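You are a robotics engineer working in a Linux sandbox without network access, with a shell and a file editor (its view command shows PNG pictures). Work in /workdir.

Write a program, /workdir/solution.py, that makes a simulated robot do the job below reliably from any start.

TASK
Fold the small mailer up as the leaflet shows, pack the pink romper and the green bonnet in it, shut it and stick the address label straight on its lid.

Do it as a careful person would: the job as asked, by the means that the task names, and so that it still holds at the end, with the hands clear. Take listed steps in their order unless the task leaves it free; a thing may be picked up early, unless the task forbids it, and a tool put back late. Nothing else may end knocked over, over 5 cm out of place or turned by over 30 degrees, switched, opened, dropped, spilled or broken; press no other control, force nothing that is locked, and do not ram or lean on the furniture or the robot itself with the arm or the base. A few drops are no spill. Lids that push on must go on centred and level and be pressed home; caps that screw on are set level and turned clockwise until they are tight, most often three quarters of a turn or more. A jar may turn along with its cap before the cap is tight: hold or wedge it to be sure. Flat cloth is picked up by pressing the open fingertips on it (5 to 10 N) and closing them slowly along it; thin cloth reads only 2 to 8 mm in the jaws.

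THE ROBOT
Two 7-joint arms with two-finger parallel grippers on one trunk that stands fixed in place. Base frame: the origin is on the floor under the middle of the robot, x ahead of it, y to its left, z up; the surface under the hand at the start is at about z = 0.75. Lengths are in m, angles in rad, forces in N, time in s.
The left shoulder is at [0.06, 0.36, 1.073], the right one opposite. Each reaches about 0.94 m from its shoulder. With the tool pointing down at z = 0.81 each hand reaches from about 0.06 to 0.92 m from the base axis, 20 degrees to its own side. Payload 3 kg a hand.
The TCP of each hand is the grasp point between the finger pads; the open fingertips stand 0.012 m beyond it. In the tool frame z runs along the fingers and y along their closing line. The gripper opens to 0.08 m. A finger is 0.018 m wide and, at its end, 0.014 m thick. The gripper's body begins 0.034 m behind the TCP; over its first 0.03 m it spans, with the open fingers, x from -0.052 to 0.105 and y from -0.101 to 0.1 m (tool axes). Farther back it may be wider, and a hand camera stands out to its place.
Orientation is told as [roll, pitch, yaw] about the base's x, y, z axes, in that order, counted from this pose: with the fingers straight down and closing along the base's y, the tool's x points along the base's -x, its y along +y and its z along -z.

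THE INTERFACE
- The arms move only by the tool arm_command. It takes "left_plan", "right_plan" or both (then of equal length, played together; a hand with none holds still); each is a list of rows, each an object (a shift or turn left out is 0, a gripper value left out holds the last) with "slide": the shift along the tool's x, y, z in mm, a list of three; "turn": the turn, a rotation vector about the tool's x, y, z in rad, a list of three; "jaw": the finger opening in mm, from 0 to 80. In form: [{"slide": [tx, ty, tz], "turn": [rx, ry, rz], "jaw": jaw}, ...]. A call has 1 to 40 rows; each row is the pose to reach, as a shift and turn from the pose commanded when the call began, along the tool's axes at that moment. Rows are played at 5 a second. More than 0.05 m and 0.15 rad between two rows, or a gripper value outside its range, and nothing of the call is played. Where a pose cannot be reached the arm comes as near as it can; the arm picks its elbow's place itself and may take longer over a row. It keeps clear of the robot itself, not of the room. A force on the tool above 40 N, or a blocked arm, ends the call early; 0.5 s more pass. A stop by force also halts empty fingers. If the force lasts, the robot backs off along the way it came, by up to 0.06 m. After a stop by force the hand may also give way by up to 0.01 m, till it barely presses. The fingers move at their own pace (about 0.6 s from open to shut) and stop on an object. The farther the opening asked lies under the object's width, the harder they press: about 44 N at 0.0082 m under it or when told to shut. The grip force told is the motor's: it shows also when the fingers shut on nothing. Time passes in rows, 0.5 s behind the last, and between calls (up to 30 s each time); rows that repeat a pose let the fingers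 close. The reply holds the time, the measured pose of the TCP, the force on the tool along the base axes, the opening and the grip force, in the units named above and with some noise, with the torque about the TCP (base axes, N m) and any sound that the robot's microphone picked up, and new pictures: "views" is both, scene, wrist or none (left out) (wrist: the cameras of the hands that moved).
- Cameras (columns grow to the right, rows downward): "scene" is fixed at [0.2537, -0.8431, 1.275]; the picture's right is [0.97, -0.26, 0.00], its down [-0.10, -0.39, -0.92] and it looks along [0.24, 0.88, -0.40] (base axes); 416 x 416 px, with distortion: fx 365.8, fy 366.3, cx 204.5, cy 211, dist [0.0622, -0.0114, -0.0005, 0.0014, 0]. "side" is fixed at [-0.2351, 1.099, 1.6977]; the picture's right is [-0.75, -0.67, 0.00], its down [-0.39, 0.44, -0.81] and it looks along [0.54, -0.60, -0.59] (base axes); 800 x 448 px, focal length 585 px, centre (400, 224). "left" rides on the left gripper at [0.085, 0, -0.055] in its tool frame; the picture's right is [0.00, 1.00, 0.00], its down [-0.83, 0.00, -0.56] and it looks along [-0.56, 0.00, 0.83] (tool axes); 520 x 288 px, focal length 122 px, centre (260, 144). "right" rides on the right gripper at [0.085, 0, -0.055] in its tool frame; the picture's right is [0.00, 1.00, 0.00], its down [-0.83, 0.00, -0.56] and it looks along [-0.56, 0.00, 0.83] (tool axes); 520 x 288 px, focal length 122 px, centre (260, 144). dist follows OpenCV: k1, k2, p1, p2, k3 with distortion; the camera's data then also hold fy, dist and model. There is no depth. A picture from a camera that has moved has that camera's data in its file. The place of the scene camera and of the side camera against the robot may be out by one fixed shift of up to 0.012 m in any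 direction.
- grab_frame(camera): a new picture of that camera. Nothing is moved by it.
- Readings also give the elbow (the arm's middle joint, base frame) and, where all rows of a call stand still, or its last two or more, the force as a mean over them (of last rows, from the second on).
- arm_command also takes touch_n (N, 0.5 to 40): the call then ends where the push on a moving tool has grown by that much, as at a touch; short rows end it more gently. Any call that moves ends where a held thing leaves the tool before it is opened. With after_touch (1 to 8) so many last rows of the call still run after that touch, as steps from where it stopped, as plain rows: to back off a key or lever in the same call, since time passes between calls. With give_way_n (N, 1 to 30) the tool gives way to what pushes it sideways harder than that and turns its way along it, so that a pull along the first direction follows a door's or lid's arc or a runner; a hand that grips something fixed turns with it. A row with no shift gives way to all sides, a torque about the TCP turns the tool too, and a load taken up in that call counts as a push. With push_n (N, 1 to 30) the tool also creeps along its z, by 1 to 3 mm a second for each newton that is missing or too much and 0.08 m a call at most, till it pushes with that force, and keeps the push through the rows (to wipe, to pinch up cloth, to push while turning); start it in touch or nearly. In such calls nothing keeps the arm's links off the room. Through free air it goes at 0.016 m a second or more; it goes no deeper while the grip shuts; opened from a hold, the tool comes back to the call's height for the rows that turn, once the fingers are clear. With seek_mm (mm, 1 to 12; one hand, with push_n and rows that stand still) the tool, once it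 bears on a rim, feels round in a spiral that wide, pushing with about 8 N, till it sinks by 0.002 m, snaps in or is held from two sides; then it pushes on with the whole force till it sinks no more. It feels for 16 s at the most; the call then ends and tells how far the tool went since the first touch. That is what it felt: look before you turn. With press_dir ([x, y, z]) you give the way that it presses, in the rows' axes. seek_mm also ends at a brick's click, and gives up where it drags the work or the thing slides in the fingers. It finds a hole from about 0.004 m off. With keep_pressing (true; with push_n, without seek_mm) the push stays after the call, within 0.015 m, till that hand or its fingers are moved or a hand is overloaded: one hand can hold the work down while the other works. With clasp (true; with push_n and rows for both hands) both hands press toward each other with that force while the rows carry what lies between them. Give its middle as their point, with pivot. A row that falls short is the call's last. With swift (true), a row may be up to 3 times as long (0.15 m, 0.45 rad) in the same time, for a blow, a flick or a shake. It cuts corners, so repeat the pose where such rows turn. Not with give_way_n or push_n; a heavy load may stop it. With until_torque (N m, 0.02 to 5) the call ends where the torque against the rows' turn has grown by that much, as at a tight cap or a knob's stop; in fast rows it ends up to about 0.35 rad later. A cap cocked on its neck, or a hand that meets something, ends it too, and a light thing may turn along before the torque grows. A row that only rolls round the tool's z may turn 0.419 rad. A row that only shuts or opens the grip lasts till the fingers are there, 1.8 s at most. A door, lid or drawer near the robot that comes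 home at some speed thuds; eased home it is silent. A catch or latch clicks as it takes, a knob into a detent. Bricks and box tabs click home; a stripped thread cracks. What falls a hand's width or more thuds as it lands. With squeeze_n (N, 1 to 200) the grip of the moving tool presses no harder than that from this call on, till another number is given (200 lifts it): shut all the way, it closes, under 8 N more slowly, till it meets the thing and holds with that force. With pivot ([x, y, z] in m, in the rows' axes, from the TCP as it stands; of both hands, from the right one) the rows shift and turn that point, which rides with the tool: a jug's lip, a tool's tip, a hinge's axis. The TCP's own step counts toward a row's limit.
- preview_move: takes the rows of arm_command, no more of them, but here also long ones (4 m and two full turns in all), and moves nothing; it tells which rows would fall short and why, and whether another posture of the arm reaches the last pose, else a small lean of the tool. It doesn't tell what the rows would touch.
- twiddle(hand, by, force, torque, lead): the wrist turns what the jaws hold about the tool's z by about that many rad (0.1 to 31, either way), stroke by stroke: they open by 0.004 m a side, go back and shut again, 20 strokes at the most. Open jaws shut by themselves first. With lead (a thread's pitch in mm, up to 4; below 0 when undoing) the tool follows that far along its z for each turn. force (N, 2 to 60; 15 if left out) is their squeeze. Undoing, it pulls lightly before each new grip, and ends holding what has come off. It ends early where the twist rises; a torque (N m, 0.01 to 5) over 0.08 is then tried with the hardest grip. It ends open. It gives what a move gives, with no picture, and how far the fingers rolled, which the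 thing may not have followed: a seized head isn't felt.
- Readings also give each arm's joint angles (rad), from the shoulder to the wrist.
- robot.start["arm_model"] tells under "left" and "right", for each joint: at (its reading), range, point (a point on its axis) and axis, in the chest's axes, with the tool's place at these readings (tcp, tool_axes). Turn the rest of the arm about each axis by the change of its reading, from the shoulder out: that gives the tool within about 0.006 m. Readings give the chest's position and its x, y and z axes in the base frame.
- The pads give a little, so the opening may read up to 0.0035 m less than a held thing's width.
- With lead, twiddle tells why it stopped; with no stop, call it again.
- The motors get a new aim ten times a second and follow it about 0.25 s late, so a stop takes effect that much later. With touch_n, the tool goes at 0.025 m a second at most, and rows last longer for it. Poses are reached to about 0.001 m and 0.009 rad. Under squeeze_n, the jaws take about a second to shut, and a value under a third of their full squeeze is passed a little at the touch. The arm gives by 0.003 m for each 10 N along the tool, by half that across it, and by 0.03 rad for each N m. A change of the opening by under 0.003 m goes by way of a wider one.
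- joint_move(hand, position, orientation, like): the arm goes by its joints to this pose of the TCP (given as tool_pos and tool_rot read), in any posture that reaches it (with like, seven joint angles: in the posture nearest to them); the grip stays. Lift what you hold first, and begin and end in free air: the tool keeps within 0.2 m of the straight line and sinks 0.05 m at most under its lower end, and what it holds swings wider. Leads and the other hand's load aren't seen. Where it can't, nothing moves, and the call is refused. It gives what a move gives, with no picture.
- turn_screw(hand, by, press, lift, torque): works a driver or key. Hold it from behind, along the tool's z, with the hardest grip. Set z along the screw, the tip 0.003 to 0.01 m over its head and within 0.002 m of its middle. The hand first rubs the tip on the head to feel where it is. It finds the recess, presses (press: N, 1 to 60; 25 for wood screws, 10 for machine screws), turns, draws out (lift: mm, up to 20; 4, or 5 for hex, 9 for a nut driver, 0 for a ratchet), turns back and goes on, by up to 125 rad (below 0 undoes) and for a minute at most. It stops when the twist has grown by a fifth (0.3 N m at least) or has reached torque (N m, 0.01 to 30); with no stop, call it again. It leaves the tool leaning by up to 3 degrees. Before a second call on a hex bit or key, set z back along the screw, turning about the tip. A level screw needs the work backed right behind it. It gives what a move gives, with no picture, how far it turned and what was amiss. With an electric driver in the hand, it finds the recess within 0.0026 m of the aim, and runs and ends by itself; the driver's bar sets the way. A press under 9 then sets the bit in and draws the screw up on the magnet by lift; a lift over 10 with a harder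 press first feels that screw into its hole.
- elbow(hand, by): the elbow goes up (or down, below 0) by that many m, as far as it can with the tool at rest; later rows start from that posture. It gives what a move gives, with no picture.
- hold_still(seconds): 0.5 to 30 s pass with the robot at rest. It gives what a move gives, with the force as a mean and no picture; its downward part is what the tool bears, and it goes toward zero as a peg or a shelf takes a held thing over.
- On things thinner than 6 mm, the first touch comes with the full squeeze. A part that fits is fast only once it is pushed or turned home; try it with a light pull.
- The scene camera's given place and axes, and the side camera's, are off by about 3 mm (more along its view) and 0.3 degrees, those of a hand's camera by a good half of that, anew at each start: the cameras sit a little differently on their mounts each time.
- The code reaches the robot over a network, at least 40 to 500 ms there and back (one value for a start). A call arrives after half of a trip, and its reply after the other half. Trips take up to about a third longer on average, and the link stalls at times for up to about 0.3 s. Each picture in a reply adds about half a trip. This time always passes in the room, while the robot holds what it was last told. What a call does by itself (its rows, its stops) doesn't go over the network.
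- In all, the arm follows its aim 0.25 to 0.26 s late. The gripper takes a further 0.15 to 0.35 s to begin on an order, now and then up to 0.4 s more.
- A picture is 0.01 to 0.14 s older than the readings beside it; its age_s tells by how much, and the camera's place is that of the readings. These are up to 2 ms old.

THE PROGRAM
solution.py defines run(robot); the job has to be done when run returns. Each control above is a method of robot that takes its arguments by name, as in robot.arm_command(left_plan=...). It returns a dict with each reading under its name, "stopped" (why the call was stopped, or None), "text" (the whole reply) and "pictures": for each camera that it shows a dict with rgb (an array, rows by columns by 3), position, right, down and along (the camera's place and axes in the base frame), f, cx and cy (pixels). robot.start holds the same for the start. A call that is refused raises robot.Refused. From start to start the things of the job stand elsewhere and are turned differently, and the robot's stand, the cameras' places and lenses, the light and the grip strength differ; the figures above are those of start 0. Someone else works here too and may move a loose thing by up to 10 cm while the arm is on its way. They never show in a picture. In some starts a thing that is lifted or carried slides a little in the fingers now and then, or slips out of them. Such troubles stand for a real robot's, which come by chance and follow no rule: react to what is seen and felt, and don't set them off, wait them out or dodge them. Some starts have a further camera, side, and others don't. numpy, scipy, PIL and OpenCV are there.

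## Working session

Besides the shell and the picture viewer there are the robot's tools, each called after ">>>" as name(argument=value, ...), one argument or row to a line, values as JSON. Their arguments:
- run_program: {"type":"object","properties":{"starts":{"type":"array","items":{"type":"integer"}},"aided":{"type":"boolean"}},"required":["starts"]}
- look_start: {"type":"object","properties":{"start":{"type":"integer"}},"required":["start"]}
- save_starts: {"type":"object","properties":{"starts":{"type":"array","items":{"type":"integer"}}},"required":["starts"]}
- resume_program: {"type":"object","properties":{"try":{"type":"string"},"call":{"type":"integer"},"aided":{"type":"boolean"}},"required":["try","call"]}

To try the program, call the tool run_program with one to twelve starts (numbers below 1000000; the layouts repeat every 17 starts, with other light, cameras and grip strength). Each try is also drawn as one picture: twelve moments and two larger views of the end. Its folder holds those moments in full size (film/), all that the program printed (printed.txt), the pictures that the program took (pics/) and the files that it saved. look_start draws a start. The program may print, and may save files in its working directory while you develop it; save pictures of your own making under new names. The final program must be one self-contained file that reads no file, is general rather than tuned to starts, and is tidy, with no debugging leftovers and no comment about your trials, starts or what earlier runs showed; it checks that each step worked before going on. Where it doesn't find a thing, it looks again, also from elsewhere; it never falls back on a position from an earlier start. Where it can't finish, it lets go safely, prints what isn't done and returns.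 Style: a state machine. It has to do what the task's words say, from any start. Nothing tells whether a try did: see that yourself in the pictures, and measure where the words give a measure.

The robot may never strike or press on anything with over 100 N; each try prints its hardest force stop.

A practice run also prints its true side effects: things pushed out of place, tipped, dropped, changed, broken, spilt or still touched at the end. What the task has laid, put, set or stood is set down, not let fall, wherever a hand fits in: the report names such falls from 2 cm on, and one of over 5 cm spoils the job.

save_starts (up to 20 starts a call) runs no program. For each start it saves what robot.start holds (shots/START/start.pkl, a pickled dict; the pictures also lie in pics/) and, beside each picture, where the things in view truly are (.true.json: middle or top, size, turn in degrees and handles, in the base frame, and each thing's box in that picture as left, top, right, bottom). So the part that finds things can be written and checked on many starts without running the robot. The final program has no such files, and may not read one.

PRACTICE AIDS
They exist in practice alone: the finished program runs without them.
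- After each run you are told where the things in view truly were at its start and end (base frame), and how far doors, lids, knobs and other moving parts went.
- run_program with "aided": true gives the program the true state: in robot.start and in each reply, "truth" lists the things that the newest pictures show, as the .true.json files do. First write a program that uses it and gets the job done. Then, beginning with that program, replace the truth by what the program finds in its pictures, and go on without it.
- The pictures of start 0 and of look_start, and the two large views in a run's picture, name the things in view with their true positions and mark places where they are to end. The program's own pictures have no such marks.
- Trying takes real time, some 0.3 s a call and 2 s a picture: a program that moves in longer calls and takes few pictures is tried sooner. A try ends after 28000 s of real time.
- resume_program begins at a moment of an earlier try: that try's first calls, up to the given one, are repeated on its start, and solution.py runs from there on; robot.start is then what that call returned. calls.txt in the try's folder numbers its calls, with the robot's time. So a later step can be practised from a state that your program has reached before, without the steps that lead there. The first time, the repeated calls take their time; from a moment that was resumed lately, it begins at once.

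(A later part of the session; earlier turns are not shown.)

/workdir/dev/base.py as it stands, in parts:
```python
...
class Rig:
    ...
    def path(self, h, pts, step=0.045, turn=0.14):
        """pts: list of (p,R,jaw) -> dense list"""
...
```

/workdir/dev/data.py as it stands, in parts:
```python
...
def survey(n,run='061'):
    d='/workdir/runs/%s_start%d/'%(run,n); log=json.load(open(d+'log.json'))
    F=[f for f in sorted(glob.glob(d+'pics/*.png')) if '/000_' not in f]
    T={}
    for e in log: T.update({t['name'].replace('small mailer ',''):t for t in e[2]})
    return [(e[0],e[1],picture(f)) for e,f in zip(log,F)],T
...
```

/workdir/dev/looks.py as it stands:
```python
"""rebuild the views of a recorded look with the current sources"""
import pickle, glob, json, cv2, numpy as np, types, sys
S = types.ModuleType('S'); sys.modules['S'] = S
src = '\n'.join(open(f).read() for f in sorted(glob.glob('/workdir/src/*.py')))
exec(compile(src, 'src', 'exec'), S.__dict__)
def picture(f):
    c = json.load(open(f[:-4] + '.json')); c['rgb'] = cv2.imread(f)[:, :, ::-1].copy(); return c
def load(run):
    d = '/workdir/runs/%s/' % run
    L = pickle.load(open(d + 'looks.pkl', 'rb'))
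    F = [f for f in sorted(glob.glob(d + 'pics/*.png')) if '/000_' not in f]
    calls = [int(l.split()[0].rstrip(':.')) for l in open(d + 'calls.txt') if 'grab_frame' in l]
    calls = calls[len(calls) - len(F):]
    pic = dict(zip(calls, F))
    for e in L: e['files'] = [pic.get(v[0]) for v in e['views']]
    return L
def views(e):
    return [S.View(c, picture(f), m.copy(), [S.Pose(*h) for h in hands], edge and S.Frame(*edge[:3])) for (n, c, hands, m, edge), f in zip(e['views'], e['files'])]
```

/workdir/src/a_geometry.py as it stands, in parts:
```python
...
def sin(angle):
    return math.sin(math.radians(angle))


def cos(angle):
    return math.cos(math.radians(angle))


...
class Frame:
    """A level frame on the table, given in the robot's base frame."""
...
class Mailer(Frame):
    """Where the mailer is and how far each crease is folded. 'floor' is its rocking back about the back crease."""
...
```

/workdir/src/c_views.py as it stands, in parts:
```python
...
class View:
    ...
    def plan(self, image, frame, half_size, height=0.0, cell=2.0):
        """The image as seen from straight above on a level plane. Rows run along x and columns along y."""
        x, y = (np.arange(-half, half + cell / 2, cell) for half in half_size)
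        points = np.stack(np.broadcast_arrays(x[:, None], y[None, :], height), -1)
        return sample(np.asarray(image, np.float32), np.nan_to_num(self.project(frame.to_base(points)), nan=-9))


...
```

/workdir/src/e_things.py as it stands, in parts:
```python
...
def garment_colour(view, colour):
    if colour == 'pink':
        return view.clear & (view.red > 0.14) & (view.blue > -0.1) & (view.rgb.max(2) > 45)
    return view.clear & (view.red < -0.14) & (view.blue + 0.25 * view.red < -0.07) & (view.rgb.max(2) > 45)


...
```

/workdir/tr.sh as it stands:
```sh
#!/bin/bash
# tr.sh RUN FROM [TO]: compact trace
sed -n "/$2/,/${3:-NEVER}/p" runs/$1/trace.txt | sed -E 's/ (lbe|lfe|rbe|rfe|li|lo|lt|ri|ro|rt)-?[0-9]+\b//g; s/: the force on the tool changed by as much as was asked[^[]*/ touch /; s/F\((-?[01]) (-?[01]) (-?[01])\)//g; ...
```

View /workdir/v/a.png

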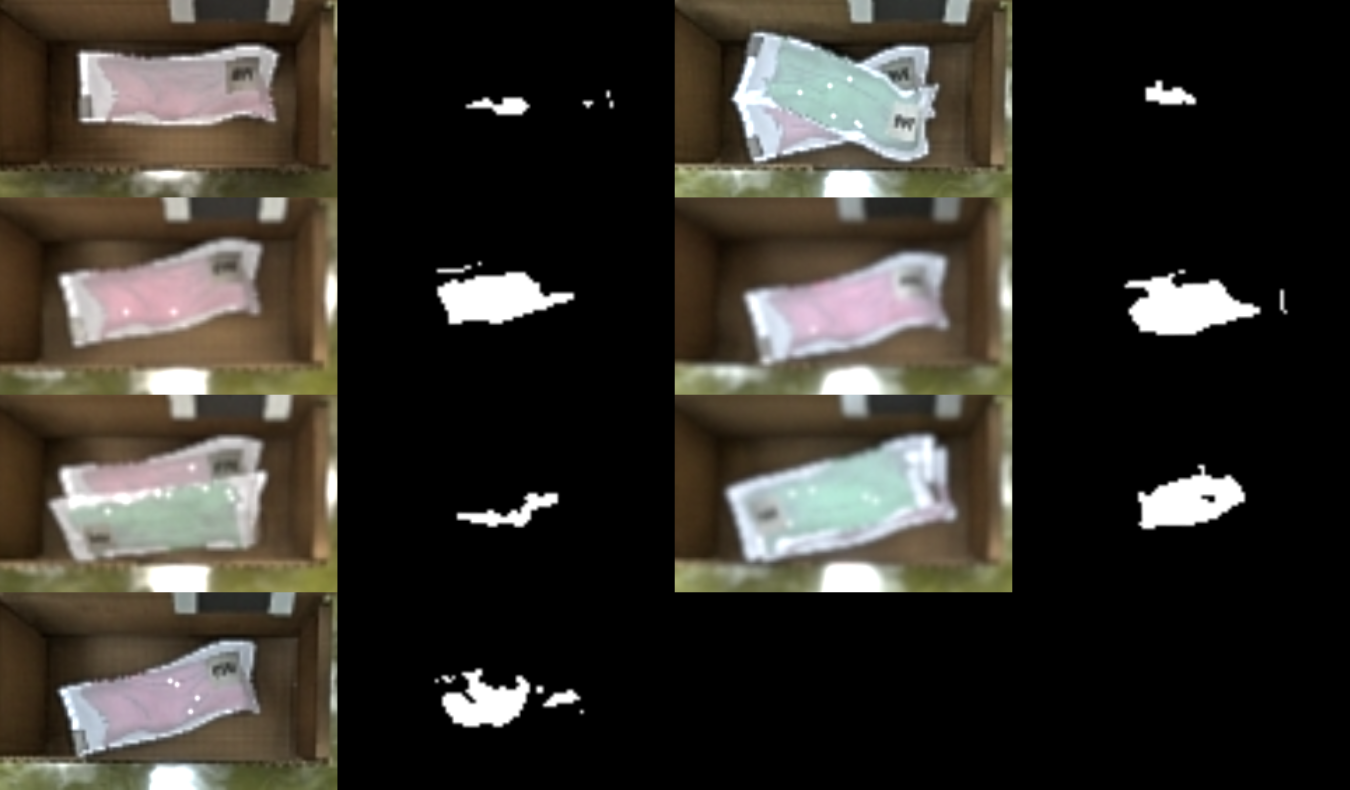

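```bash
cd /workdir && python3 - <<'EOF'
import sys; sys.path.insert(0,'/workdir/dev')
from looks import *
for s in (1,7,8,3):
    for e in load('069_start%d'%s):
        if e['kind']=='packed':
            v,=views(e); box=S.Mailer(*e['box']); out=[]
            bag=v.clear&(v.blue>-0.15)&(v.rgb.max(2)>45)
            for m in (bag, bag&(v.red>0.09), bag&(v.red>0.07), bag&(v.red<-0.05), bag&(v.red<-0.03)):
                out.append(int(v.plan(m,box,(46,94),20).sum()*4))
            print(s,e['colour'],out)
        if e['kind']=='garment':
            t=e['truth'].get({'pink':'pink romper','green':'green bonnet'}[e['colour']])
            v,=views(e)
            if t:
                F=S.Frame(t['centre'][0]*1000,t['centre'][1]*1000,t['yaw']-90)
                print('   ',e['colour'],'got',e['got'] and np.round(e['got'][:3]),'true',round(F.x),round(F.y),F.yaw,'area',int(v.plan(S.garment_colour(v,e['colour']),F,(40,90),10).sum()*4),'red',np.percentile(v.plan(v.red,F,(16,40),10),(10,50,90)).round(2),'blue',np.percentile(v.plan(v.blue,F,(16,40),10),(10,50,90)).round(2))
EOF
W=200 ./tr.sh 069_start3 "== crease_flaps"
```

```text
    pink got [626. 271. -97.] true 627 270 -97.0 area 4209 red [0.13 0.29 0.31] blue [0.03 0.09 0.11]
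    pink got [632. 275. -98.] true 627 270 -97.0 area 3678 red [0.08 0.21 0.26] blue [-0.03  0.06  0.07]
1 pink [7414, 2348, 3240, 0, 0]
    pink got [430. 367. -87.] true 431 367 -86.0 area 4321 red [0.15 0.29 0.32] blue [0.02 0.07 0.09]
    pink got [433. 372. -87.] true 431 367 -86.0 area 3274 red [0.06 0.18 0.24] blue [-0.03  0.04  0.06]
7 pink [7751, 3850, 4522, 0, 0]
    green got [387. 493.  15.] true 388 493 -165.0 area 4000 red [-0.3  -0.25 -0.18] blue [-0.23 -0.2  -0.15]
    green got [386. 496.  18.] true 388 493 -165.0 area 3189 red [-0.23 -0.19 -0.13] blue [-0.18 -0.14 -0.1 ]
7 green [10741, 1193, 1578, 3775, 4188]
    pink got [434. 263. -87.] true 436 263 -85.0 area 4266 red [0.14 0.29 0.32] blue [0.06 0.14 0.15]
    pink got [435. 266. -85.] true 436 263 -85.0 area 3634 red [0.06 0.21 0.25] blue [0.02 0.11 0.12]
8 pink [7416, 3829, 4268, 0, 0]
    green got [398. 398.   8.] true 399 399 5.0 area 4195 red [-0.31 -0.29 -0.23] blue [-0.17 -0.16 -0.13]
    green got [445. 418.   6.] true 449 417 4.0 area 2644 red [-0.28 -0.21  0.  ] blue [-0.15 -0.1  -0.05]
    green got [446. 420.   4.] true 449 417 4.0 area 3225 red [-0.22 -0.19 -0.13] blue [-0.11 -0.08 -0.04]
8 green [10931, 495, 700, 4195, 4723]
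    pink got [428. 205. -89.] true 430 205 -90.0 area 4195 red [0.13 0.24 0.27] blue [0.07 0.14 0.15]
    pink got [428. 208. -89.] true 430 205 -90.0 area 3207 red [0.08 0.18 0.23] blue [0.05 0.12 0.14]
3 pink [8702, 4481, 5077, 0, 0]
    green got [431. 334.  18.] true 431 336 -163.0 area 4022 red [-0.32 -0.29 -0.14] blue [-0.15 -0.14 -0.06]
    green got [427. 337.  19.] true 431 336 -163.0 area 3454 red [-0.27 -0.21 -0.14] blue [-0.13 -0.08 -0.03]
3 green [10882, 552, 866, 4558, 5246]
== crease_flaps call 245 t=582 wall 1037
248 t590 lfa:995  L(-19.9 189.7 215.6)w0.3 R(-19.2 -190.4 215.9)w0.2  [lfe89 box(554 -109 0) y0 t0]
   LOOK 249 0.8s err(-0.2 3.3 0.2) mis 0.000/0.000 fr-1 ba-0 LID+1  true(554.3 -108.7 -0.3) box(554 -109 0) y0 t0
252 t594 crease_flaps:1363 joint_move l(-34.8 326.2 258.1)w0.3  [ba87 fr89 box(554 -109 0) y0 t0]
253 t598 hold_wall:1001  R(-49.2 -83.2 79.0)w26.1  [ba87 fr89 box(554 -109 0) y0 t0]
254 t599 hold_wall:1002  R(-48.6 -68.6 49.5)w26.1  [ba87 fr89 box(554 -109 0) y0 t0]
255 t601 hold_wall:1003  R(-48.7 -68.7 49.4)w2.5  [ba87 fr89 box(554 -108 1) y0 t0]
256 t602 hold_wall:1004  R(-49.9 -68.7 49.3)w2.5  [ba87 fr89 box(554 -108 1) y0 t1]
257 t603 crease_flaps:1365  R(-49.7 -68.8 49.3)F(-1 1 8)w2.5
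258 t606 crease_flaps:1366  L(82.9 21.8 205.0)w0.3 r(-49.6 -68.8 49.3)F(-1 -0 8)w2.5  [ba87 fr89 box(554 -108 1) y0 t1]
259 t611 crease_flaps:1367  L(6.2 21.1 156.3)F(-0 7 34)w0.3 r(-50.3 -68.3 49.1)F(-0 -1 7)w3.0  [ba83 fr87 LID17 tu87 box(554 -107 0) y1 t0]
260 t613 crease_flaps:1368  L(39.6 21.4 207.4)w0.3 r(-48.9 -68.0 48.9)F(-0 -2 6)w2.8  [ba85 fr87 LID4 tu46 box(555 -107 0) y1 t0]
261 t614 crease_flaps:1369  L(59.3 101.8 277.7)w0.3 r(-49.1 -68.1 48.9)F(-1 0 6)w2.8  [ba85 fr87 LID4 tu46 box(555 -108 0) y1 t0]
262 t619 crease_wing:1396  L(90.9 137.9 113.1)w0.3 r(-49.0 -68.1 48.8)F(-1 1 7)w2.8  [ba85 fr87 box(555 -108 1) y0 t0]
263 t624 crease_wing:1397  L(14.9 66.9 101.2)w0.3 r(-48.7 -68.5 48.8)F(0 0 7)w2.8  [fr87 lw134 box(556 -109 1) y0 t0]
264 t625 crease_wing:1399  L(20.7 64.0 102.6)w0.3 r(-48.6 -68.5 48.8)F(0 -0 6)w2.8  [fr87 lw140 box(557 -109 0) y0 t0]
265 t646 crease_wing:1400 hold_still r(-48.6 -68.6 48.8)F(-0 -1 6)w2.8
266 t649 crease_wing:1402  L(24.7 189.3 158.9)w0.3 r(-48.8 -68.9 48.7)F(1 0 7)w2.8  [ba87 fr87 lw83 LID2 tu45 box(556 -109 1) y0 t0]
267 t650 let_go_wall:1011  R(-49.5 -69.0 48.8)w21.8  [ba87 fr87 lw83 LID2 tu45 box(555 -109 0) y0 t0]
268 t652 let_go_wall:1012  R(-68.6 -116.8 151.2)w21.8  [lbe89 lw83 tu45 box(555 -109 0) y0 t0]
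269 t653 crease_flaps:1372  R(-98.4 -176.1 190.1)w21.8  [lbe89 lw83 tu45 box(555 -109 0) y0 t0]
272 t662 lfa:995  L(-19.7 189.5 214.2)w0.3 R(-19.7 -190.3 214.1)w0.0  [lfe89 lw83 tu45 box(555 -109 0) y0 t0]
   LOOK 273 1.0s err(-0.6 2.6 0.1) mis 0.003/0.003 ba+0 LID-1 tu+5 lw+3  true(555.0 -108.7 0.0) lw83 tu45 box(555 -109 0) y0 t0
== crease_right_wing call 275 t=662 wall 1162
276 t666 crease_right_wing:1381 joint_move r(-35.0 -113.7 257.9)w0.0  [lbe89 lw83 LID2 tu45 box(555 -109 0) y0 t0]
277 t669 crease_right_wing:1382  L(-48.9 51.7 75.7)w40.1  [ba87 fr87 lw83 LID2 tu45 box(555 -109 0) y0 t0]
278 t670 crease_right_wing:1383  L(-48.7 52.0 66.8)w40.1  [ba87 fr87 lw83 LID2 tu45 box(555 -109 0) y0 t0]
279 t672 crease_right_wing:1384  L(-48.0 51.9 66.8)F(-2 4 13)w40.1  [ba87 fr88 lw83 LID2 tu45 box(555 -109 0) y0 t0]
280 t676 crease_wing:1396  l(-47.6 51.5 66.8)F(-2 4 14)w40.2 R(92.5 -139.3 113.9)w0.0  [fr88 lw83 LID2 box(556 -109 0) y0 t0]
281 t682 crease_wing:1397  l(-46.9 51.3 66.6)F(0 3 14)w40.2 R(15.4 -66.9 102.5)w0.0  [fr88 LID2 rw151 box(556 -109 0) y0 t0]
282 t683 crease_wing:1399  l(-47.0 51.2 66.6)F(-0 3 13)w40.2 R(20.7 -63.9 103.9)F(0 -2 0)w0.0  [fr88 LID1 rw159 box(556 -109 1) y0 t0]
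283 t704 crease_wing:1400 hold_still l(-47.0 50.9 66.6)F(-0 2 14)w40.2  [fr88 LID1 rw158 box(556 -110 1) y0 t0]
284 t707 crease_wing:1402  l(-47.2 50.8 66.6)F(0 2 15)w40.2 R(25.9 -189.3 159.8)w0.0  [ba91 fr88 lw83 LID1 rw95 tu45 box(556 -110 1) y0 t0]
285 t709 crease_right_wing:1386  L(-49.4 51.2 75.8)w40.2  [ba91 fr88 lw83 LID2 rw95 tu45 box(555 -109 0) y0 t0]
286 t710 crease_right_wing:1387  L(-109.6 90.7 185.7)w40.2  [lfe89 lw83 rw95 tu45 box(555 -109 0) y0 t0]
289 t717 lfa:995  L(-20.6 189.9 214.4)w0.0 R(-20.5 -190.2 215.1)w0.0  [lfe89 lw83 rw95 tu45 box(555 -109 0) y0 t0]
   LOOK 290 1.1s err(-0.1 1.5 -0.1) mis 0.001/0.150 ba+2 LID+4 tu+3 rw-3  true(555.3 -109.3 0.3) lw83 rw95 tu45 box(555 -109 0) y0 t0
== shut call 292 t=717 wall 1221
293 t721 shut:1409 joint_move l(-34.1 328.3 258.0)F(-0 2 0)w0.0  [ba91 fr88 lw83 LID2 rw95 tu45 box(555 -109 0) y0 t0]
294 t723 shut:1410 joint_move r(-34.9 -111.5 257.4)w0.0
295 t727 shut:1411  R(-66.8 -114.8 94.7)w80.2
296 t729 shut:1412  R(-66.7 -115.0 84.0)w79.5  [ba91 fr88 LID2 rw95 tu45 box(555 -109 0) y0 t0]
297 t731 shut:1413  R(-66.0 -114.4 79.8)F(-8 -1 24)w77.2  [ba91 fr88 LID2 rw95 tu45 box(555 -110 1) y0 t0]
298 t735 shut:1415  L(46.8 -0.3 180.5)w46.3 r(-65.8 -114.6 79.7)F(-6 0 22)w77.5  [ba91 fr88 lw83 LID2 rw95 tu45 box(556 -110 1) y0 t0]
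299 t739 shut:1416  L(15.7 -0.3 147.3)F(-0 2 5)w46.9 r(-65.7 -114.6 79.5)F(-5 -0 24)w77.8  [ba91 fr88 lw83 LID13 rw95 tu78 box(556 -110 1) y0 t0]
300 t740 shut:1418  L(13.6 -0.3 140.6)F(-1 1 5)w47.0 r(-65.7 -114.6 79.5)F(-5 0 24)w77.8  [ba91 fr88 lw83 LID15 rw95 tu86 box(556 -110 0) y0 t0]
301 t742 shut:1419  L(8.3 -0.8 132.3)F(-0 -2 3)w46.6 r(-65.6 -114.6 79.5)F(-6 0 23)w77.8  [ba91 fr88 lw83 LID17 rw95 tu102 box(556 -110 0) y0 t0]
302 t743 shut:1420  L(9.3 -0.2 131.5)F(2 0 3)w35.9 r(-65.5 -114.6 79.5)F(-5 -1 24)w77.7  [ba91 lw83 LID18 rw95 tu111 box(555 -109 0) y1 t0]
303 t747 shut:1421  L(-25.7 -0.9 92.3)F(-0 -1 3)w35.8 r(-65.2 -114.5 79.6)F(-5 0 23)w77.8  [ba91 fr88 lw88 LID60 rw95 tu107 box(555 -109 0) y1 t0]
304 t748 shut:1422  L(-31.2 -1.0 84.9)F(-1 -0 3)w34.7 r(-64.8 -114.1 79.4)F(-6 -1 24)w77.6 STOP stopped in row 5 (left hand): the held thing left the tool; the commanded pose is now the measured one  
305 t751 shut:1422  L(-33.8 -0.2 75.2)F(-1 2 4)w34.6 r(-64.9 -114.7 79.4)F(-5 -1 24)w78.0  [ba91 fr82 lw89 LID85 rw94 tu93 box(555 -109 0) y1 t0]
306 t753 shut:1424  L(-33.7 -0.3 69.5)F(-2 3 12)w33.8 r(-64.9 -114.7 79.5)F(-5 -1 23)w78.1  [ba91 fr82 lw89 LID91 rw94 tu89 box(555 -109 0) y1 t0]
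307 t784 shut:1425 hold_still l(-33.3 -0.5 69.3)F(-0 0 11)w34.2 r(-64.1 -115.2 78.9)F(-3 -1 23)w78.2  [ba91 fr82 lw89 LID91 rw94 tu88 box(555 -109 0) y1 t0]
308 t785 shut:1426  L(-34.1 0.1 79.4)w34.6 r(-64.0 -115.4 78.9)F(-3 0 23)w78.2  [ba91 fr82 LID90 rw94 tu89 box(555 -109 1) y1 t0]
309 t787 shut:1427  L(-33.5 19.9 189.4)w34.6 r(-64.0 -115.3 78.8)F(-4 -1 23)w78.2
310 t788 shut:1428  R(-66.6 -115.0 85.5)w80.3  [ba91 fr82 LID90 rw94 tu89 box(555 -109 0) y1 t0]
311 t790 shut:1429  R(-65.7 -164.8 194.4)w80.3  [ba91 fr82 lw89 LID90 tu89 box(555 -109 0) y1 t0]
314 t798 lfa:995  L(-20.1 189.1 214.5)w0.3 R(-20.5 -190.3 215.2)w0.0  [lbe89 lw89 rw94 box(555 -109 0) y1 t0]
   LOOK 315 0.4s err(-2.4 4.3 -0.1) mis 0.000/0.013 fr-2 LID-0  true(554.7 -109.0 0.8) lw89 rw94 box(555 -109 0) y1 t0
== label call 317 t=798 wall 1301
318 t801 pick_label:1460 joint_move r(-32.8 -114.7 257.8)w0.0  [lbe89 lw89 LID90 rw94 box(555 -109 0) y1 t0]
319 t803 seek_label:1451  R(436.1 -446.8 230.3)w0.0  [ba91 fr82 lw89 LID90 tu89 box(555 -109 0) y1 t0]
   LABEL got [-23.2 -13.8   6. ] true ([-21.2, -13.9, 75.0], 7.0, 0)
321 t808 pick_label:1462  R(49.9 -0.9 150.0)w0.0  [lbe89 lw89 LID90 tu89 box(555 -109 0) y1 t0]
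   LABEL got [0.6 0.6 0. ] true ([1.9, -0.3, 75.0], 1.0, 0)
323 t812 pick_label:1467 joint_move r(184.8 169.0 287.1)w0.0  [ba91 fr82 lw89 LID90 tu89 box(555 -109 0) y1 t0]
324 t0 pick_label:1471 preview_move every row is in reach
325 t816 pick_label:1475  R(-29.1 -43.3 100.9)w34.1  [ba91 fr82 lw89 LID90 tu89 box(555 -109 0) y1 t0]
   LABEL got [1.  1.2 2. ] true ([1.3, -0.9, 75.0], 1.0, 0)
327 t818 pick_label:1477  R(-30.2 -5.8 74.2)w34.1
328 t820 pick_label:1478  R(-29.9 -9.2 77.6)w24.1
329 t822 pick_label:1479  R(-30.1 -9.4 108.6)w0.2
330 t824 pick_label:1480  R(-30.3 -9.8 174.0)w0.2
331 t826 lay_label:1491  L(40.5 139.6 136.0)w0.3
332 t829 lay_label:1492  R(-30.3 -0.6 117.8)w0.2  [ba91 fr82 lw89 LID90 rw94 tu89 box(555 -109 0) y1 t0]
   LABEL got [-1.6 -0.4  7.5] true ([-1.3, -0.7, -2.4], 11.2, 53)
334 t832 lay_label:1496  R(-30.2 -0.6 106.5)w0.2  [ba91 fr82 lw89 LID90 rw94 tu89 box(555 -109 0) y1 t0]
335 t834 lay_label:1497  R(-30.2 10.4 115.6)w29.7  [ba91 fr82 lw89 LID90 tu89 box(555 -109 0) y1 t0]
336 t836 lay_label:1498  R(-30.1 -7.3 85.7)w29.7  [ba91 fr82 lw89 LID90 rw94 tu89 box(555 -109 0) y1 t0]
337 t838 lay_label:1500  R(-30.3 -12.6 70.9)w29.7  [ba91 fr82 lw89 LID90 rw94 tu89 box(555 -109 0) y1 t0]
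338 t840 lay_label:1502  R(-29.8 -12.3 68.2)F(-2 -2 7)w29.6  [ba91 fr82 lw89 LID91 rw94 tu88 box(555 -109 0) y1 t0]
339 t843 lay_label:1504  R(-29.1 -31.0 67.7)F(-0 2 6)w69.9  [ba91 fr82 LID92 rw94 tu87 box(556 -107 0) y1 t0]
340 t845 lay_label:1506  R(-30.0 -61.4 164.6)w69.9  [lbe89 lw89 LID92 rw94 box(555 -108 0) y1 t0]
== rub_label call 340 t=845 wall 1359
343 t852 lfa:995  L(-21.1 189.8 214.9)w0.3 R(-20.2 -189.4 214.5)w0.3  [lbe89 lw89 rw94 box(555 -108 0) y1 t0]
   LOOK 344 0.3s err(-2.4 3.4 -0.4) mis 0.000/0.001 LID-2  true(555.3 -107.7 0.8) lw89 rw94 box(555 -108 0) y1 t0
   LABEL got [-1.8 -4.4 11. ] true ([0.0, -7.7, 66.0], 12.6, 3)
348 t855 rub_label:1515 joint_move r(-33.4 -115.5 257.8)w0.3  [lbe89 lw89 LID92 rw94 box(555 -108 0) y1 t0]
349 t857 rub_label:1517  L(-20.2 38.3 146.2)w20.1 | left hand out of reach, approached as far as the arm can: row 5 (row 5: the arm would meet the other arm; short by 0.043 m and 0.105 rad)  [ba91 fr8
!! TROUBLE a hand could not reach its place
   ba91 fr82 lw89 LID92 tu87 box(555 -108 0) y1 t0
```

```bash
cd /workdir && for s in 13 16; do W=230 ./tr.sh 069_start$s "== fold_right" | tail -5; done; W=200 ./tr.sh 065_start9 "== crease_flaps" "== crease_right" | grep -E "crease_flaps|LOOK"; W=230 ./tr.sh 068_start9 "== shut" | cut -c1-170 | grep -v lfa; python3 - <<'EOF'
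import json,glob
f=sorted(glob.glob('/workdir/shots/13/*.true.json')+glob.glob('/workdir/shots/13/pics/*.true.json'))
print(f)
seen={}
for g in f:
    d=json.load(open(g)); d=d if isinstance(d,list) else d.get('things',d)
    for t in d:
        if 'mailer' not in t['name']: seen[t['name']]=t
for t in seen.values(): print({k:v for k,v in t.items() if k not in('box',)})
EOF
```

```text
95 t226 fold_ears:1230 hold_still l(-56.2 71.8 38.9)F(-1 -0 10)w2.7  [fr78 box(553 -2 1) y-1 t0]
96 t228 fold_ears:1231  l(-56.0 71.7 38.9)F(0 -1 8)w2.7 R(-15.8 -168.7 136.1)w0.1  [ba76 fr78 box(554 -2 1) y0 t0]
97 t232 fold_ears:1233  l(-55.5 72.0 38.7)F(-2 1 4)w2.7 R(85.5 -163.5 37.3)w13.9 STOP stopped in row 18 (right hand): the force on the tool passed its limit at 40 N (the readings are from after the stop); the commanded pose is now
!! TROUBLE stopped in row 18 (right hand): the force on the tool passed its limit at 40 N (the readings are from after the stop); the commanded pose is now the measured one
   fr78 box(554 -2 1) y0 t0
95 t205 fold_ears:1230 hold_still l(-56.0 69.7 40.5)F(-1 2 11)w2.7  [fr77 box(558 -50 1) y1 t0]
96 t208 fold_ears:1231  l(-56.0 69.7 40.5)F(0 1 8)w2.7 R(-16.1 -168.5 134.6)w0.0  [ba77 fr77 box(558 -50 1) y1 t0]
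97 t212 fold_ears:1233  R(85.6 -170.1 39.8)w3.1 STOP stopped in row 18 (right hand): the force on the tool passed its limit at 40 N (the readings are from after the stop); the commanded pose is now the m  [fr78 box(557 -51 1) y1 t
!! TROUBLE stopped in row 18 (right hand): the force on the tool passed its limit at 40 N (the readings are from after the stop); the commanded pose is now the measured one
   fr78 box(557 -51 1) y0 t0
== crease_flaps call 264 t=528 wall 167
   LOOK 268 0.7s err(0.1 0.9 0.4) mis 0.003/0.003 fr+1 ba-0  true(552.0 -35.7 1.1) tu-1 box(552 -36 0) y1 t0
271 t539 crease_flaps:1357 joint_move l(-25.4 256.3 258.1)w0.1  [fr90 tu-1 box(552 -36 0) y1 t0]
276 t549 crease_flaps:1359  R(-49.7 -68.5 49.3)F(-2 1 7)w2.7  [ba86 fr90 box(552 -36 1) y1 t1]
277 t551 crease_flaps:1360  L(84.2 20.9 204.7)w0.1 r(-49.6 -68.5 49.3)F(-0 0 6)w2.7  [ba86 fr90 tu-1 box(552 -36 1) y1 t1]
278 t557 crease_flaps:1361  L(2.4 20.8 138.7)F(-1 1 5)w0.1 r(-50.2 -68.1 49.2)F(-2 -0 6)w2.7  [fr88 tu120 box(552 -35 0) y2 t0]
279 t558 crease_flaps:1362  L(40.6 21.2 208.0)w0.1 r(-49.5 -68.2 49.2)F(-3 -1 7)w2.7  [ba85 fr88 tu108 box(552 -35 0) y2 t0]
280 t560 crease_flaps:1363  L(60.9 101.4 278.6)w0.1 r(-49.5 -68.1 49.2)F(-1 -0 7)w2.7  [ba85 fr88 tu108 box(552 -35 0) y2 t0]
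288 t599 crease_flaps:1366  R(-99.2 -175.9 191.3)w21.9  [lbe89 lw96 tu62 box(552 -35 0) y2 t0]
   LOOK 292 0.8s err(-0.9 1.5 0.1) mis 0.004/0.004 ba-1 li+2 tu-4 lw+2  true(552.0 -34.7 2.2) lw96 tu62 box(552 -35 0) y2 t0
== shut call 311 t=663 wall 0
312 t665 shut:1409 joint_move l(-19.6 254.9 258.2)w0.4  [ba89 fr89 lw96 LID-1 rw97 tu61 box(552 -35 0) y2 t0]
313 t666 shut:1410 joint_move r(-40.3 -184.7 258.0)w0.0  [li92 lw96 LID-1 rw97 tu61 box(552 -35 0) y2 t0]
314 t671 shut:1411  R(-67.0 -114.1 92.3)w79.9  [ba89 fr89 lw96 LID-1 rw97 tu61 box(552 -35 0) y2 t0]
315 t672 shut:1412  R(-67.3 -115.0 83.3)F(0 0 3)w79.9
316 t674 shut:1413  R(-66.2 -114.8 79.7)F(-7 1 23)w78.2  [ba89 fr89 lw96 LID-1 rw97 tu61 box(552 -35 1) y2 t0]
317 t678 shut:1415  L(50.5 0.3 178.1)w46.5 r(-65.8 -114.9 79.5)F(-6 0 23)w78.3
318 t682 shut:1416  L(16.3 0.6 146.2)F(0 -1 2)w46.7 r(-65.8 -114.7 79.3)F(-5 0 23)w78.3  [ba91 fr89 lw96 LID11 rw97 tu84 box(553 -35 0) y3 t0]
319 t684 shut:1418  L(15.4 1.0 137.6)F(1 -1 3)w46.1 r(-65.6 -114.8 79.3)F(-4 0 23)w78.3  [ba91 fr89 lw96 LID12 rw97 tu96 box(553 -35 0) y3 t0]
320 t685 shut:1419  L(10.0 0.6 131.1)F(1 1 4)w46.2 r(-65.6 -114.8 79.3)F(-5 1 23)w78.4  [ba91 fr89 lw96 LID15 rw97 tu106 box(553 -35 0) y3 t0]
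321 t687 shut:1420  L(10.9 1.7 130.9)F(-0 0 3)w35.6 r(-65.4 -114.7 79.3)F(-3 -0 21)w78.9 STOP stopped in row 2 (left hand): the held thing left the tool; the commanded po
322 t688 shut:1420  L(12.1 1.5 131.1)F(1 2 5)w32.5 r(-65.3 -114.8 79.3)F(-5 0 23)w78.8  [ba91 fr89 lw94 LID17 rw94 tu119 box(551 -35 1) y4 t0]
323 t693 shut:1421  L(-24.2 -0.1 91.1)F(-1 -1 2)w34.4 r(-65.2 -115.1 79.5)F(-4 1 23)w78.6  [ba91 fr89 lw94 LID60 rw94 tu113 box(551 -35 0) y4 t0]
324 t696 shut:1422  L(-34.7 0.2 73.2)F(1 0 4)w35.2 r(-64.9 -115.0 79.4)F(-4 -1 23)w78.5  [ba91 fr88 lw94 LID88 rw94 tu92 box(551 -35 0) y4 t0]
325 t698 shut:1424  L(-34.2 0.1 68.9)F(-2 2 10)w34.8 r(-64.8 -115.0 79.4)F(-4 -0 23)w78.5  [ba91 fr88 lw94 LID92 rw94 tu88 box(551 -35 0) y4 t0]
326 t729 shut:1425 hold_still l(-33.4 -0.4 68.7)F(-1 2 10)w34.8 r(-64.0 -116.1 78.4)F(-1 -0 23)w78.8  [ba91 fr88 lw94 LID92 rw94 tu88 box(552 -35 0) y4 t0]
327 t730 shut:1426  L(-35.1 -0.6 78.5)w35.1 r(-63.9 -116.0 78.4)F(-1 -1 24)w78.8
328 t732 shut:1427  L(-35.9 20.1 188.4)w35.1 r(-63.9 -116.0 78.3)F(-1 -1 23)w78.9
329 t733 shut:1428  R(-67.6 -115.3 85.3)w79.8  [ba91 fr88 lw94 LID92 rw94 tu88 box(551 -35 0) y4 t0]
330 t735 shut:1429  R(-66.4 -164.8 197.2)w79.8  [ba91 fr88 lw94 LID92 rw94 tu88 box(551 -35 0) y4 t0]
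   LOOK 334 0.7s err(1.0 1.8 0.1) mis 0.006/0.009 fr+1 ba+6 LID-5 FALLBACK  true(551.4 -35.0 3.6) fr88 lw94 LID92 rw94 tu88 box(551 -35 0) y4 t0
== label call 336 t=743 wall 158
337 t746 pick_label:1460 joint_move r(-42.4 -183.2 257.8)w0.0  [fr88 lw94 LID92 rw94 tu88 box(551 -35 0) y4 t0]
338 t748 seek_label:1451  R(536.6 -392.6 230.6)w0.0  [ba91 fr88 lw94 LID92 tu88 box(551 -35 0) y4 t0]
   LABEL got [-19.8 -28.4   8.5] true ([-18.5, -28.6, 75.0], 9.0, 0)
340 t752 pick_label:1462  R(51.6 0.1 150.4)w0.0
   LABEL got [0.6 0.2 0. ] true ([1.2, -0.3, 75.0], 0.5, 0)
342 t755 pick_label:1467 joint_move r(84.3 140.9 288.2)w0.0  [ba91 fr88 lw94 LID92 tu88 box(551 -35 0) y4 t0]
343 t0 pick_label:1471 preview_move every row is in reach
344 t758 pick_label:1475  R(-31.5 -45.6 103.1)w34.0  [ba91 fr88 lw94 LID92 tu88 box(551 -35 0) y4 t0]
   LABEL got [1.8 2.2 1.5] true ([0.6, -0.5, 75.0], 0.5, 0)
346 t761 pick_label:1477  R(-31.4 -7.5 75.3)w34.0
347 t762 pick_label:1478  R(-31.6 -10.5 78.8)w24.2
348 t765 pick_label:1479  R(-31.6 -11.5 110.5)w0.4
349 t767 pick_label:1480  R(-30.4 -11.8 175.1)w0.4  [ba91 fr88 lw94 LID92 tu88 box(551 -35 0) y4 t0]
350 t768 lay_label:1491  L(38.9 139.3 134.6)w0.1  [ba91 fr88 lw94 LID92 rw94 tu88 box(551 -35 0) y4 t0]
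351 t772 lay_label:1492  R(-32.5 -2.3 118.1)w0.4  [ba91 fr88 lw94 LID92 rw94 tu88 box(551 -35 0) y4 t0]
   LABEL got [-0.4 -1.8 -2. ] true ([1.1, -3.5, -2.9], 0.1, 53)
353 t774 lay_label:1496  R(-32.5 -2.0 105.7)w0.4  [ba91 fr88 lw94 LID92 rw94 tu88 box(551 -35 0) y4 t0]
354 t776 lay_label:1497  R(-32.3 9.4 115.3)w30.2
355 t778 lay_label:1498  R(-33.3 -8.2 85.5)w30.2
356 t780 lay_label:1500  R(-33.0 -14.7 71.0)w30.2
357 t782 lay_label:1502  R(-32.3 -14.2 66.7)F(-1 0 7)w30.2  [ba91 fr88 lw94 LID92 rw94 tu88 box(552 -34 0) y4 t0]
358 t785 lay_label:1504  R(-32.6 -32.1 68.0)F(-1 2 7)w70.8  [ba90 fr88 lw94 LID92 rw94 tu87 box(551 -29 0) y4 t0]
359 t787 lay_label:1506  R(-33.1 -63.7 164.3)w70.7  [ba90 fr88 lw94 LID92 rw94 tu87 box(551 -30 0) y4 t0]
== rub_label call 359 t=787 wall 251
   LOOK 363 0.5s err(-2.0 0.6 0.6) mis 0.011/0.011 LID+2  true(551.4 -30.0 3.6) fr88 lw94 LID92 rw94 tu87 box(551 -30 0) y4 t0
   LABEL got [ 1.6 -1.8  1.5] true ([1.4, -2.7, 66.0], 1.8, 3)
367 t797 rub_label:1515 joint_move r(-42.7 -187.9 258.4)w0.0  [fr88 lw94 LID92 rw94 tu87 box(551 -30 0) y4 t0]
368 t799 rub_label:1517  L(-29.4 -0.7 130.7)w19.9  [ba90 fr88 lw94 LID92 rw94 tu87 box(551 -30 0) y4 t0]
369 t800 rub_label:1519  L(-30.1 -1.3 80.4)w19.9
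370 t802 rub_label:1520  L(-29.8 -1.5 65.1)w19.9 STOP stopped in row 7 (left hand) touch 
371 t804 rub_label:1521  L(-29.8 -1.5 65.0)F(-1 1 8)w19.7
372 t805 rub_label:1522  L(-31.0 -0.7 78.0)w19.8
373 t806 rub_label:1519  L(-11.0 -0.1 75.4)w19.8
374 t808 rub_label:1520  L(-10.9 0.2 66.4)w19.8 STOP stopped in row 6 (left hand) touch 
375 t810 rub_label:1521  L(-10.5 -0.1 66.3)F(-1 1 8)w19.8  [ba90 fr88 lw94 LID92 rw94 tu87 box(552 -30 0) y4 t0]
376 t811 rub_label:1522  L(-10.7 -0.2 79.5)w19.8
377 t812 rub_label:1519  L(10.0 0.2 75.7)w19.8
378 t813 rub_label:1520  L(9.9 0.8 67.4)w19.8 STOP stopped in row 5 (left hand) touch [ba90 fr88 lw94 LID93 rw94 tu87 box(552 -30 0) y4 t0]
379 t815 rub_label:1521  L(10.4 0.2 67.5)F(-2 2 10)w20.0  [ba90 fr88 lw94 LID93 rw94 tu87 box(552 -31 0) y4 t0]
380 t816 rub_label:1522  L(9.4 1.1 81.0)w20.0
381 t817 rub_label:1519  L(29.3 0.7 76.4)w20.0
382 t819 rub_label:1520  L(30.0 0.9 68.4)w20.0 STOP stopped in row 4 (left hand) touch 
383 t820 rub_label:1521  L(31.0 0.3 68.2)F(-2 2 9)w19.5  [ba90 fr88 lw94 LID93 rw94 tu87 box(552 -31 1) y4 t1]
384 t821 rub_label:1522  L(30.2 0.4 81.1)w19.8  [ba90 fr88 lw94 LID93 rw94 tu87 box(552 -31 0) y4 t0]
385 t823 rub_label:1523  L(30.7 29.5 181.2)w19.8
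   LOOK 389 0.4s err(-2.1 0.7 0.8) mis 0.008/0.010 LID+3  true(552.4 -31.0 3.6) fr88 lw94 LID93 rw94 tu87 box(552 -31 0) y4 t0
   LABEL got [ 2.4 -1.8  1.5] true ([2.5, -2.9, 66.0], 1.6, 3)
['/workdir/shots/13/pics/000_left.true.json', '/workdir/shots/13/pics/000_right.true.json', '/workdir/shots/13/pics/000_scene.true.json', '/workdir/shots/13/pics/000_side.true.json']
{'name': 'pink romper', 'centre': [0.58, 0.305, 0.758], 'size': [0.148, 0.053, 0.017], 'yaw': 0.0, 'tilt': 0, 'foot_top_z': [0.75, 0.767]}
{'name': 'green bonnet', 'centre': [0.594, 0.406, 0.759], 'size': [0.148, 0.053, 0.018], 'yaw': -19.0, 'tilt': 3, 'foot_top_z': [0.748, 0.769]}
{'name': 'address label', 'centre': [0.526, -0.362, 0.825], 'size': [0.06, 0.08, 0.0], 'yaw': -86.0, 'tilt': 0, 'foot_top_z': [0.824, 0.826]}
{'name': 'label feeder', 'centre': [0.569, -0.359, 0.787], 'size': [0.12, 0.118, 0.075], 'yaw': -86.0, 'tilt': 0, 'foot_top_z': [0.75, 0.825]}
```

```bash
cd /workdir && python3 - <<'EOF'
import sys,json,glob; sys.path.insert(0,'dev')
import data, numpy as np
for n in range(17):
    seen={}
    for g in glob.glob('/workdir/shots/%d/pics/*.true.json'%n):
        d=json.load(open(g)); d=d if isinstance(d,list) else d.get('things',d)
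        for t in d: seen[t['name']]=t
    if n in data.SURV:
        seen.update(data.survey(n)[1])
    s=' | '.join('%s %s y%d'%(k.replace('address ','').replace('small ',''),(np.array(t['centre'][:2])*1000).astype(int).tolist(),t.get('yaw',0)) for k,t in seen.items() if ('wall' not in k and 'ear' not in k and 'wing' not in k and k not in('address label',) and 'lid' not in k and 'tuck' not in k))
    print(n,s)
EOF
ls runs/069_start3; cat dev/base.py | head -30
```

```text
calls.txt
film
film.png
joints.txt
looks.pkl
pics
printed.txt
solution.py
states.json
trace.txt
import math
import numpy as np
import cv2
from scipy.spatial.transform import Rotation as Rot, Slerp

DOWN = np.diag([-1.0, 1.0, -1.0])

def rot(axis, deg):
    a = np.asarray({'x': (1, 0, 0), 'y': (0, 1, 0), 'z': (0, 0, 1)}[axis] if isinstance(axis, str) else axis, float)
    return Rot.from_rotvec(a / np.linalg.norm(a) * math.radians(deg)).as_matrix()

class Rig:
    def __init__(self, robot):
        self.robot = robot
        self.last = robot.start
        self.cmd = {}
        self.jaw = {}
        for h in ('left', 'right'):
            self.sync(h)
            self.jaw[h] = min(80.0, self.last[h + '_width'] * 1000)
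    def pose(self, h):
        return np.array(self.last[h + '_tool_pos']), Rot.from_euler('xyz', self.last[h + '_tool_rot']).as_matrix() @ DOWN
    def sync(self, h):
        self.cmd[h] = self.pose(h)
    def path(self, h, pts, step=0.045, turn=0.14):
        """pts: list of (p,R,jaw) -> dense list"""
        p0, R0 = self.cmd[h]; j0 = self.jaw[h]
        out = []
        for w in pts:
            p, R, j = (list(w) + [None, None])[:3]Traceback (most recent call last):
  File "<stdin>", line 10, in <module>
  File "<stdin>", line 10, in <genexpr>
KeyError: 'centre'
```

View /workdir/start0/pics/000_side.png

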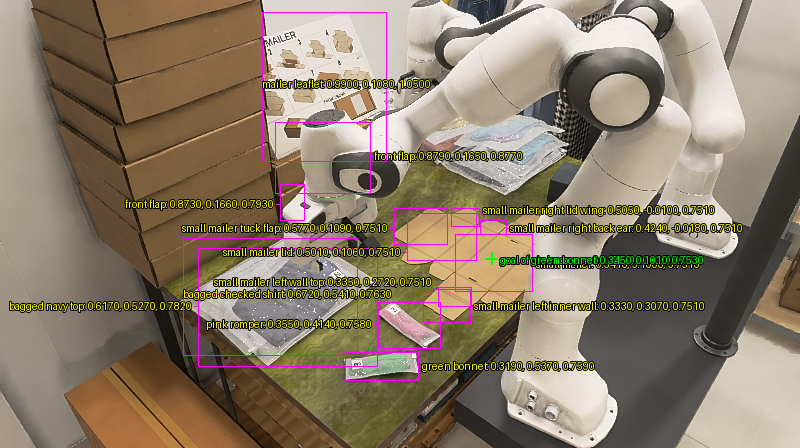

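```bash
cd /workdir && cat > dev/obst.py <<'EOF'
import sys,json,glob; sys.path.insert(0,'/workdir/dev')
import data, numpy as np
def things(n):
    seen={}
    for g in glob.glob('/workdir/shots/%d/pics/*.true.json'%n):
        d=json.load(open(g)); d=d if isinstance(d,list) else d.get('things',d)
        for t in d: seen[t['name'].replace('small mailer ','')]=t
    if n in data.SURV: seen.update(data.survey(n)[1])
    return seen
def obstacles(n):
    return {k:t for k,t in things(n).items() if 'centre' in t and 'size' in t and (k.startswith('bagged') or k in('label feeder','pink romper','green bonnet'))}
if __name__=='__main__':
    for n in range(17):
        T=things(n); m=np.array(T['small mailer']['centre'][:2])*1000 if 'small mailer' in T else np.zeros(2)
        out=[]
        for k,t in obstacles(n).items():
            c=np.array(t['centre'][:2])*1000; a=np.radians(t.get('yaw',0)); s=np.array(t['size'][:2])*500
            P=np.array([(i*s[0],j*s[1]) for i in(-1,1) for j in(-1,1)])@np.array([[np.cos(a),np.sin(a)],[-np.sin(a),np.cos(a)]])+c
            if abs(P[:,1]-m[1]).min()<400: out.append('%s x%.0f..%.0f y%+.0f h%.0f'%(k.split()[-1][:5],P[:,0].min(),P[:,0].max(),(P[:,1]-m[1])[abs(P[:,1]-m[1]).argmin()],t['foot_top_z'][1]*1000-750))
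        print(n,m.round(),' | '.join(out))
EOF
python3 dev/obst.py; python3 - <<'EOF'
import json
for s in (0,1,2,3,4,5,7,8,10,11,13,16):
    d=json.load(open('/workdir/runs/069_start%d/states.json'%s)); print(s,np.round(d[0]['box'][:3]) if 0 else [round(v) for v in d[0]['box'][:3]],'edge',round(d[0]['edge'][0]),'middle',round(d[0]['keep']['middle']),end=' ; ')
EOF
```

```text
0 [341. 100.] rompe x280..430 y+284 h17 | bonne x250..388 y+364 h19 | top x488..746 y+255 h61 | shirt x544..800 y+276 h26 | feede x265..403 y-322 h75 | top x467..691 y-284 h53
1 [597. -50.] rompe x550..704 y+285 h17 | bonne x569..643 y+372 h19 | feede x548..702 y-295 h75
2 [414.  99.] bonne x326..482 y+307 h19 | feede x334..464 y-292 h75
3 [ 397. -100.] rompe x356..504 y+278 h17 | bonne x384..478 y+357 h19 | top x538..796 y+255 h61 | feede x331..463 y-316 h75
4 [397. -50.] rompe x318..476 y+290 h17 | top x538..796 y+255 h61 | top x517..741 y-284 h53 | top x520..738 y-310 h82 | top x520..794 y-261 h29
5 [ 547. -100.] rompe x515..667 y+307 h17 | bonne x480..546 y+391 h19 | feede x531..649 y-300 h75 | top x688..946 y+255 h61
6 [597. -50.] rompe x540..688 y+304 h17 | bonne x480..636 y+391 h19
7 [418.  49.] rompe x355..507 y+286 h17 | bonne x343..433 y+366 h19 | feede x342..486 y-295 h75
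8 [397. -50.] rompe x360..512 y+280 h17 | bonne x366..432 y+373 h19 | top x517..741 y-284 h53 | feede x356..500 y-326 h75 | top x520..738 y-310 h82
9 [488. -49.] rompe x449..603 y+288 h17 | feede x433..569 y-328 h75
10 [347. 100.] rompe x261..417 y+280 h17 | top x488..746 y+255 h61 | feede x259..409 y-294 h75
11 [389. 100.] rompe x356..510 y+302 h17 | bonne x329..469 y+389 h19 | top x538..796 y+255 h61 | feede x352..494 y-302 h75
12 [387. -51.] rompe x323..479 y+280 h17 | bonne x326..432 y+385 h19 | top x538..796 y+256 h61 | shirt x594..850 y+277 h26 | feede x371..493 y-320 h75
13 [547.   0.] rompe x506..654 y+278 h17 | bonne x515..673 y+357 h19 | feede x506..632 y-295 h75
14 [395. -50.] rompe x356..504 y+278 h17 | bonne x343..435 y+355 h19 | top x538..796 y+255 h61
15 [597. -50.] rompe x549..697 y+292 h17 | bonne x492..650 y+376 h19
16 [588. -50.] rompe x502..660 y+288 h17 | feede x544..678 y-292 h75
0 [340, 100, 2] edge 201 middle 100 ; 1 [597, -51, 0] edge 451 middle -51 ; 2 [413, 99, -3] edge 251 middle 99 ; 3 [396, -100, 0] edge 251 middle -100 ; 4 [397, -49, 0] edge 251 middle -49 ; 5 [546, -100, 0] edge 401 middle -100 ; 7 [417, 49, 0] edge 252 middle 49 ; 8 [396, -50, 0] edge 252 middle -50 ; 10 [347, 100, 0] edge 201 middle 100 ; 11 [388, 100, 3] edge 251 middle 100 ; 13 [546, 0, 0] edge 400 middle 0 ; 16 [587, -50, 2] edge 451 middle -50 ; 
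```

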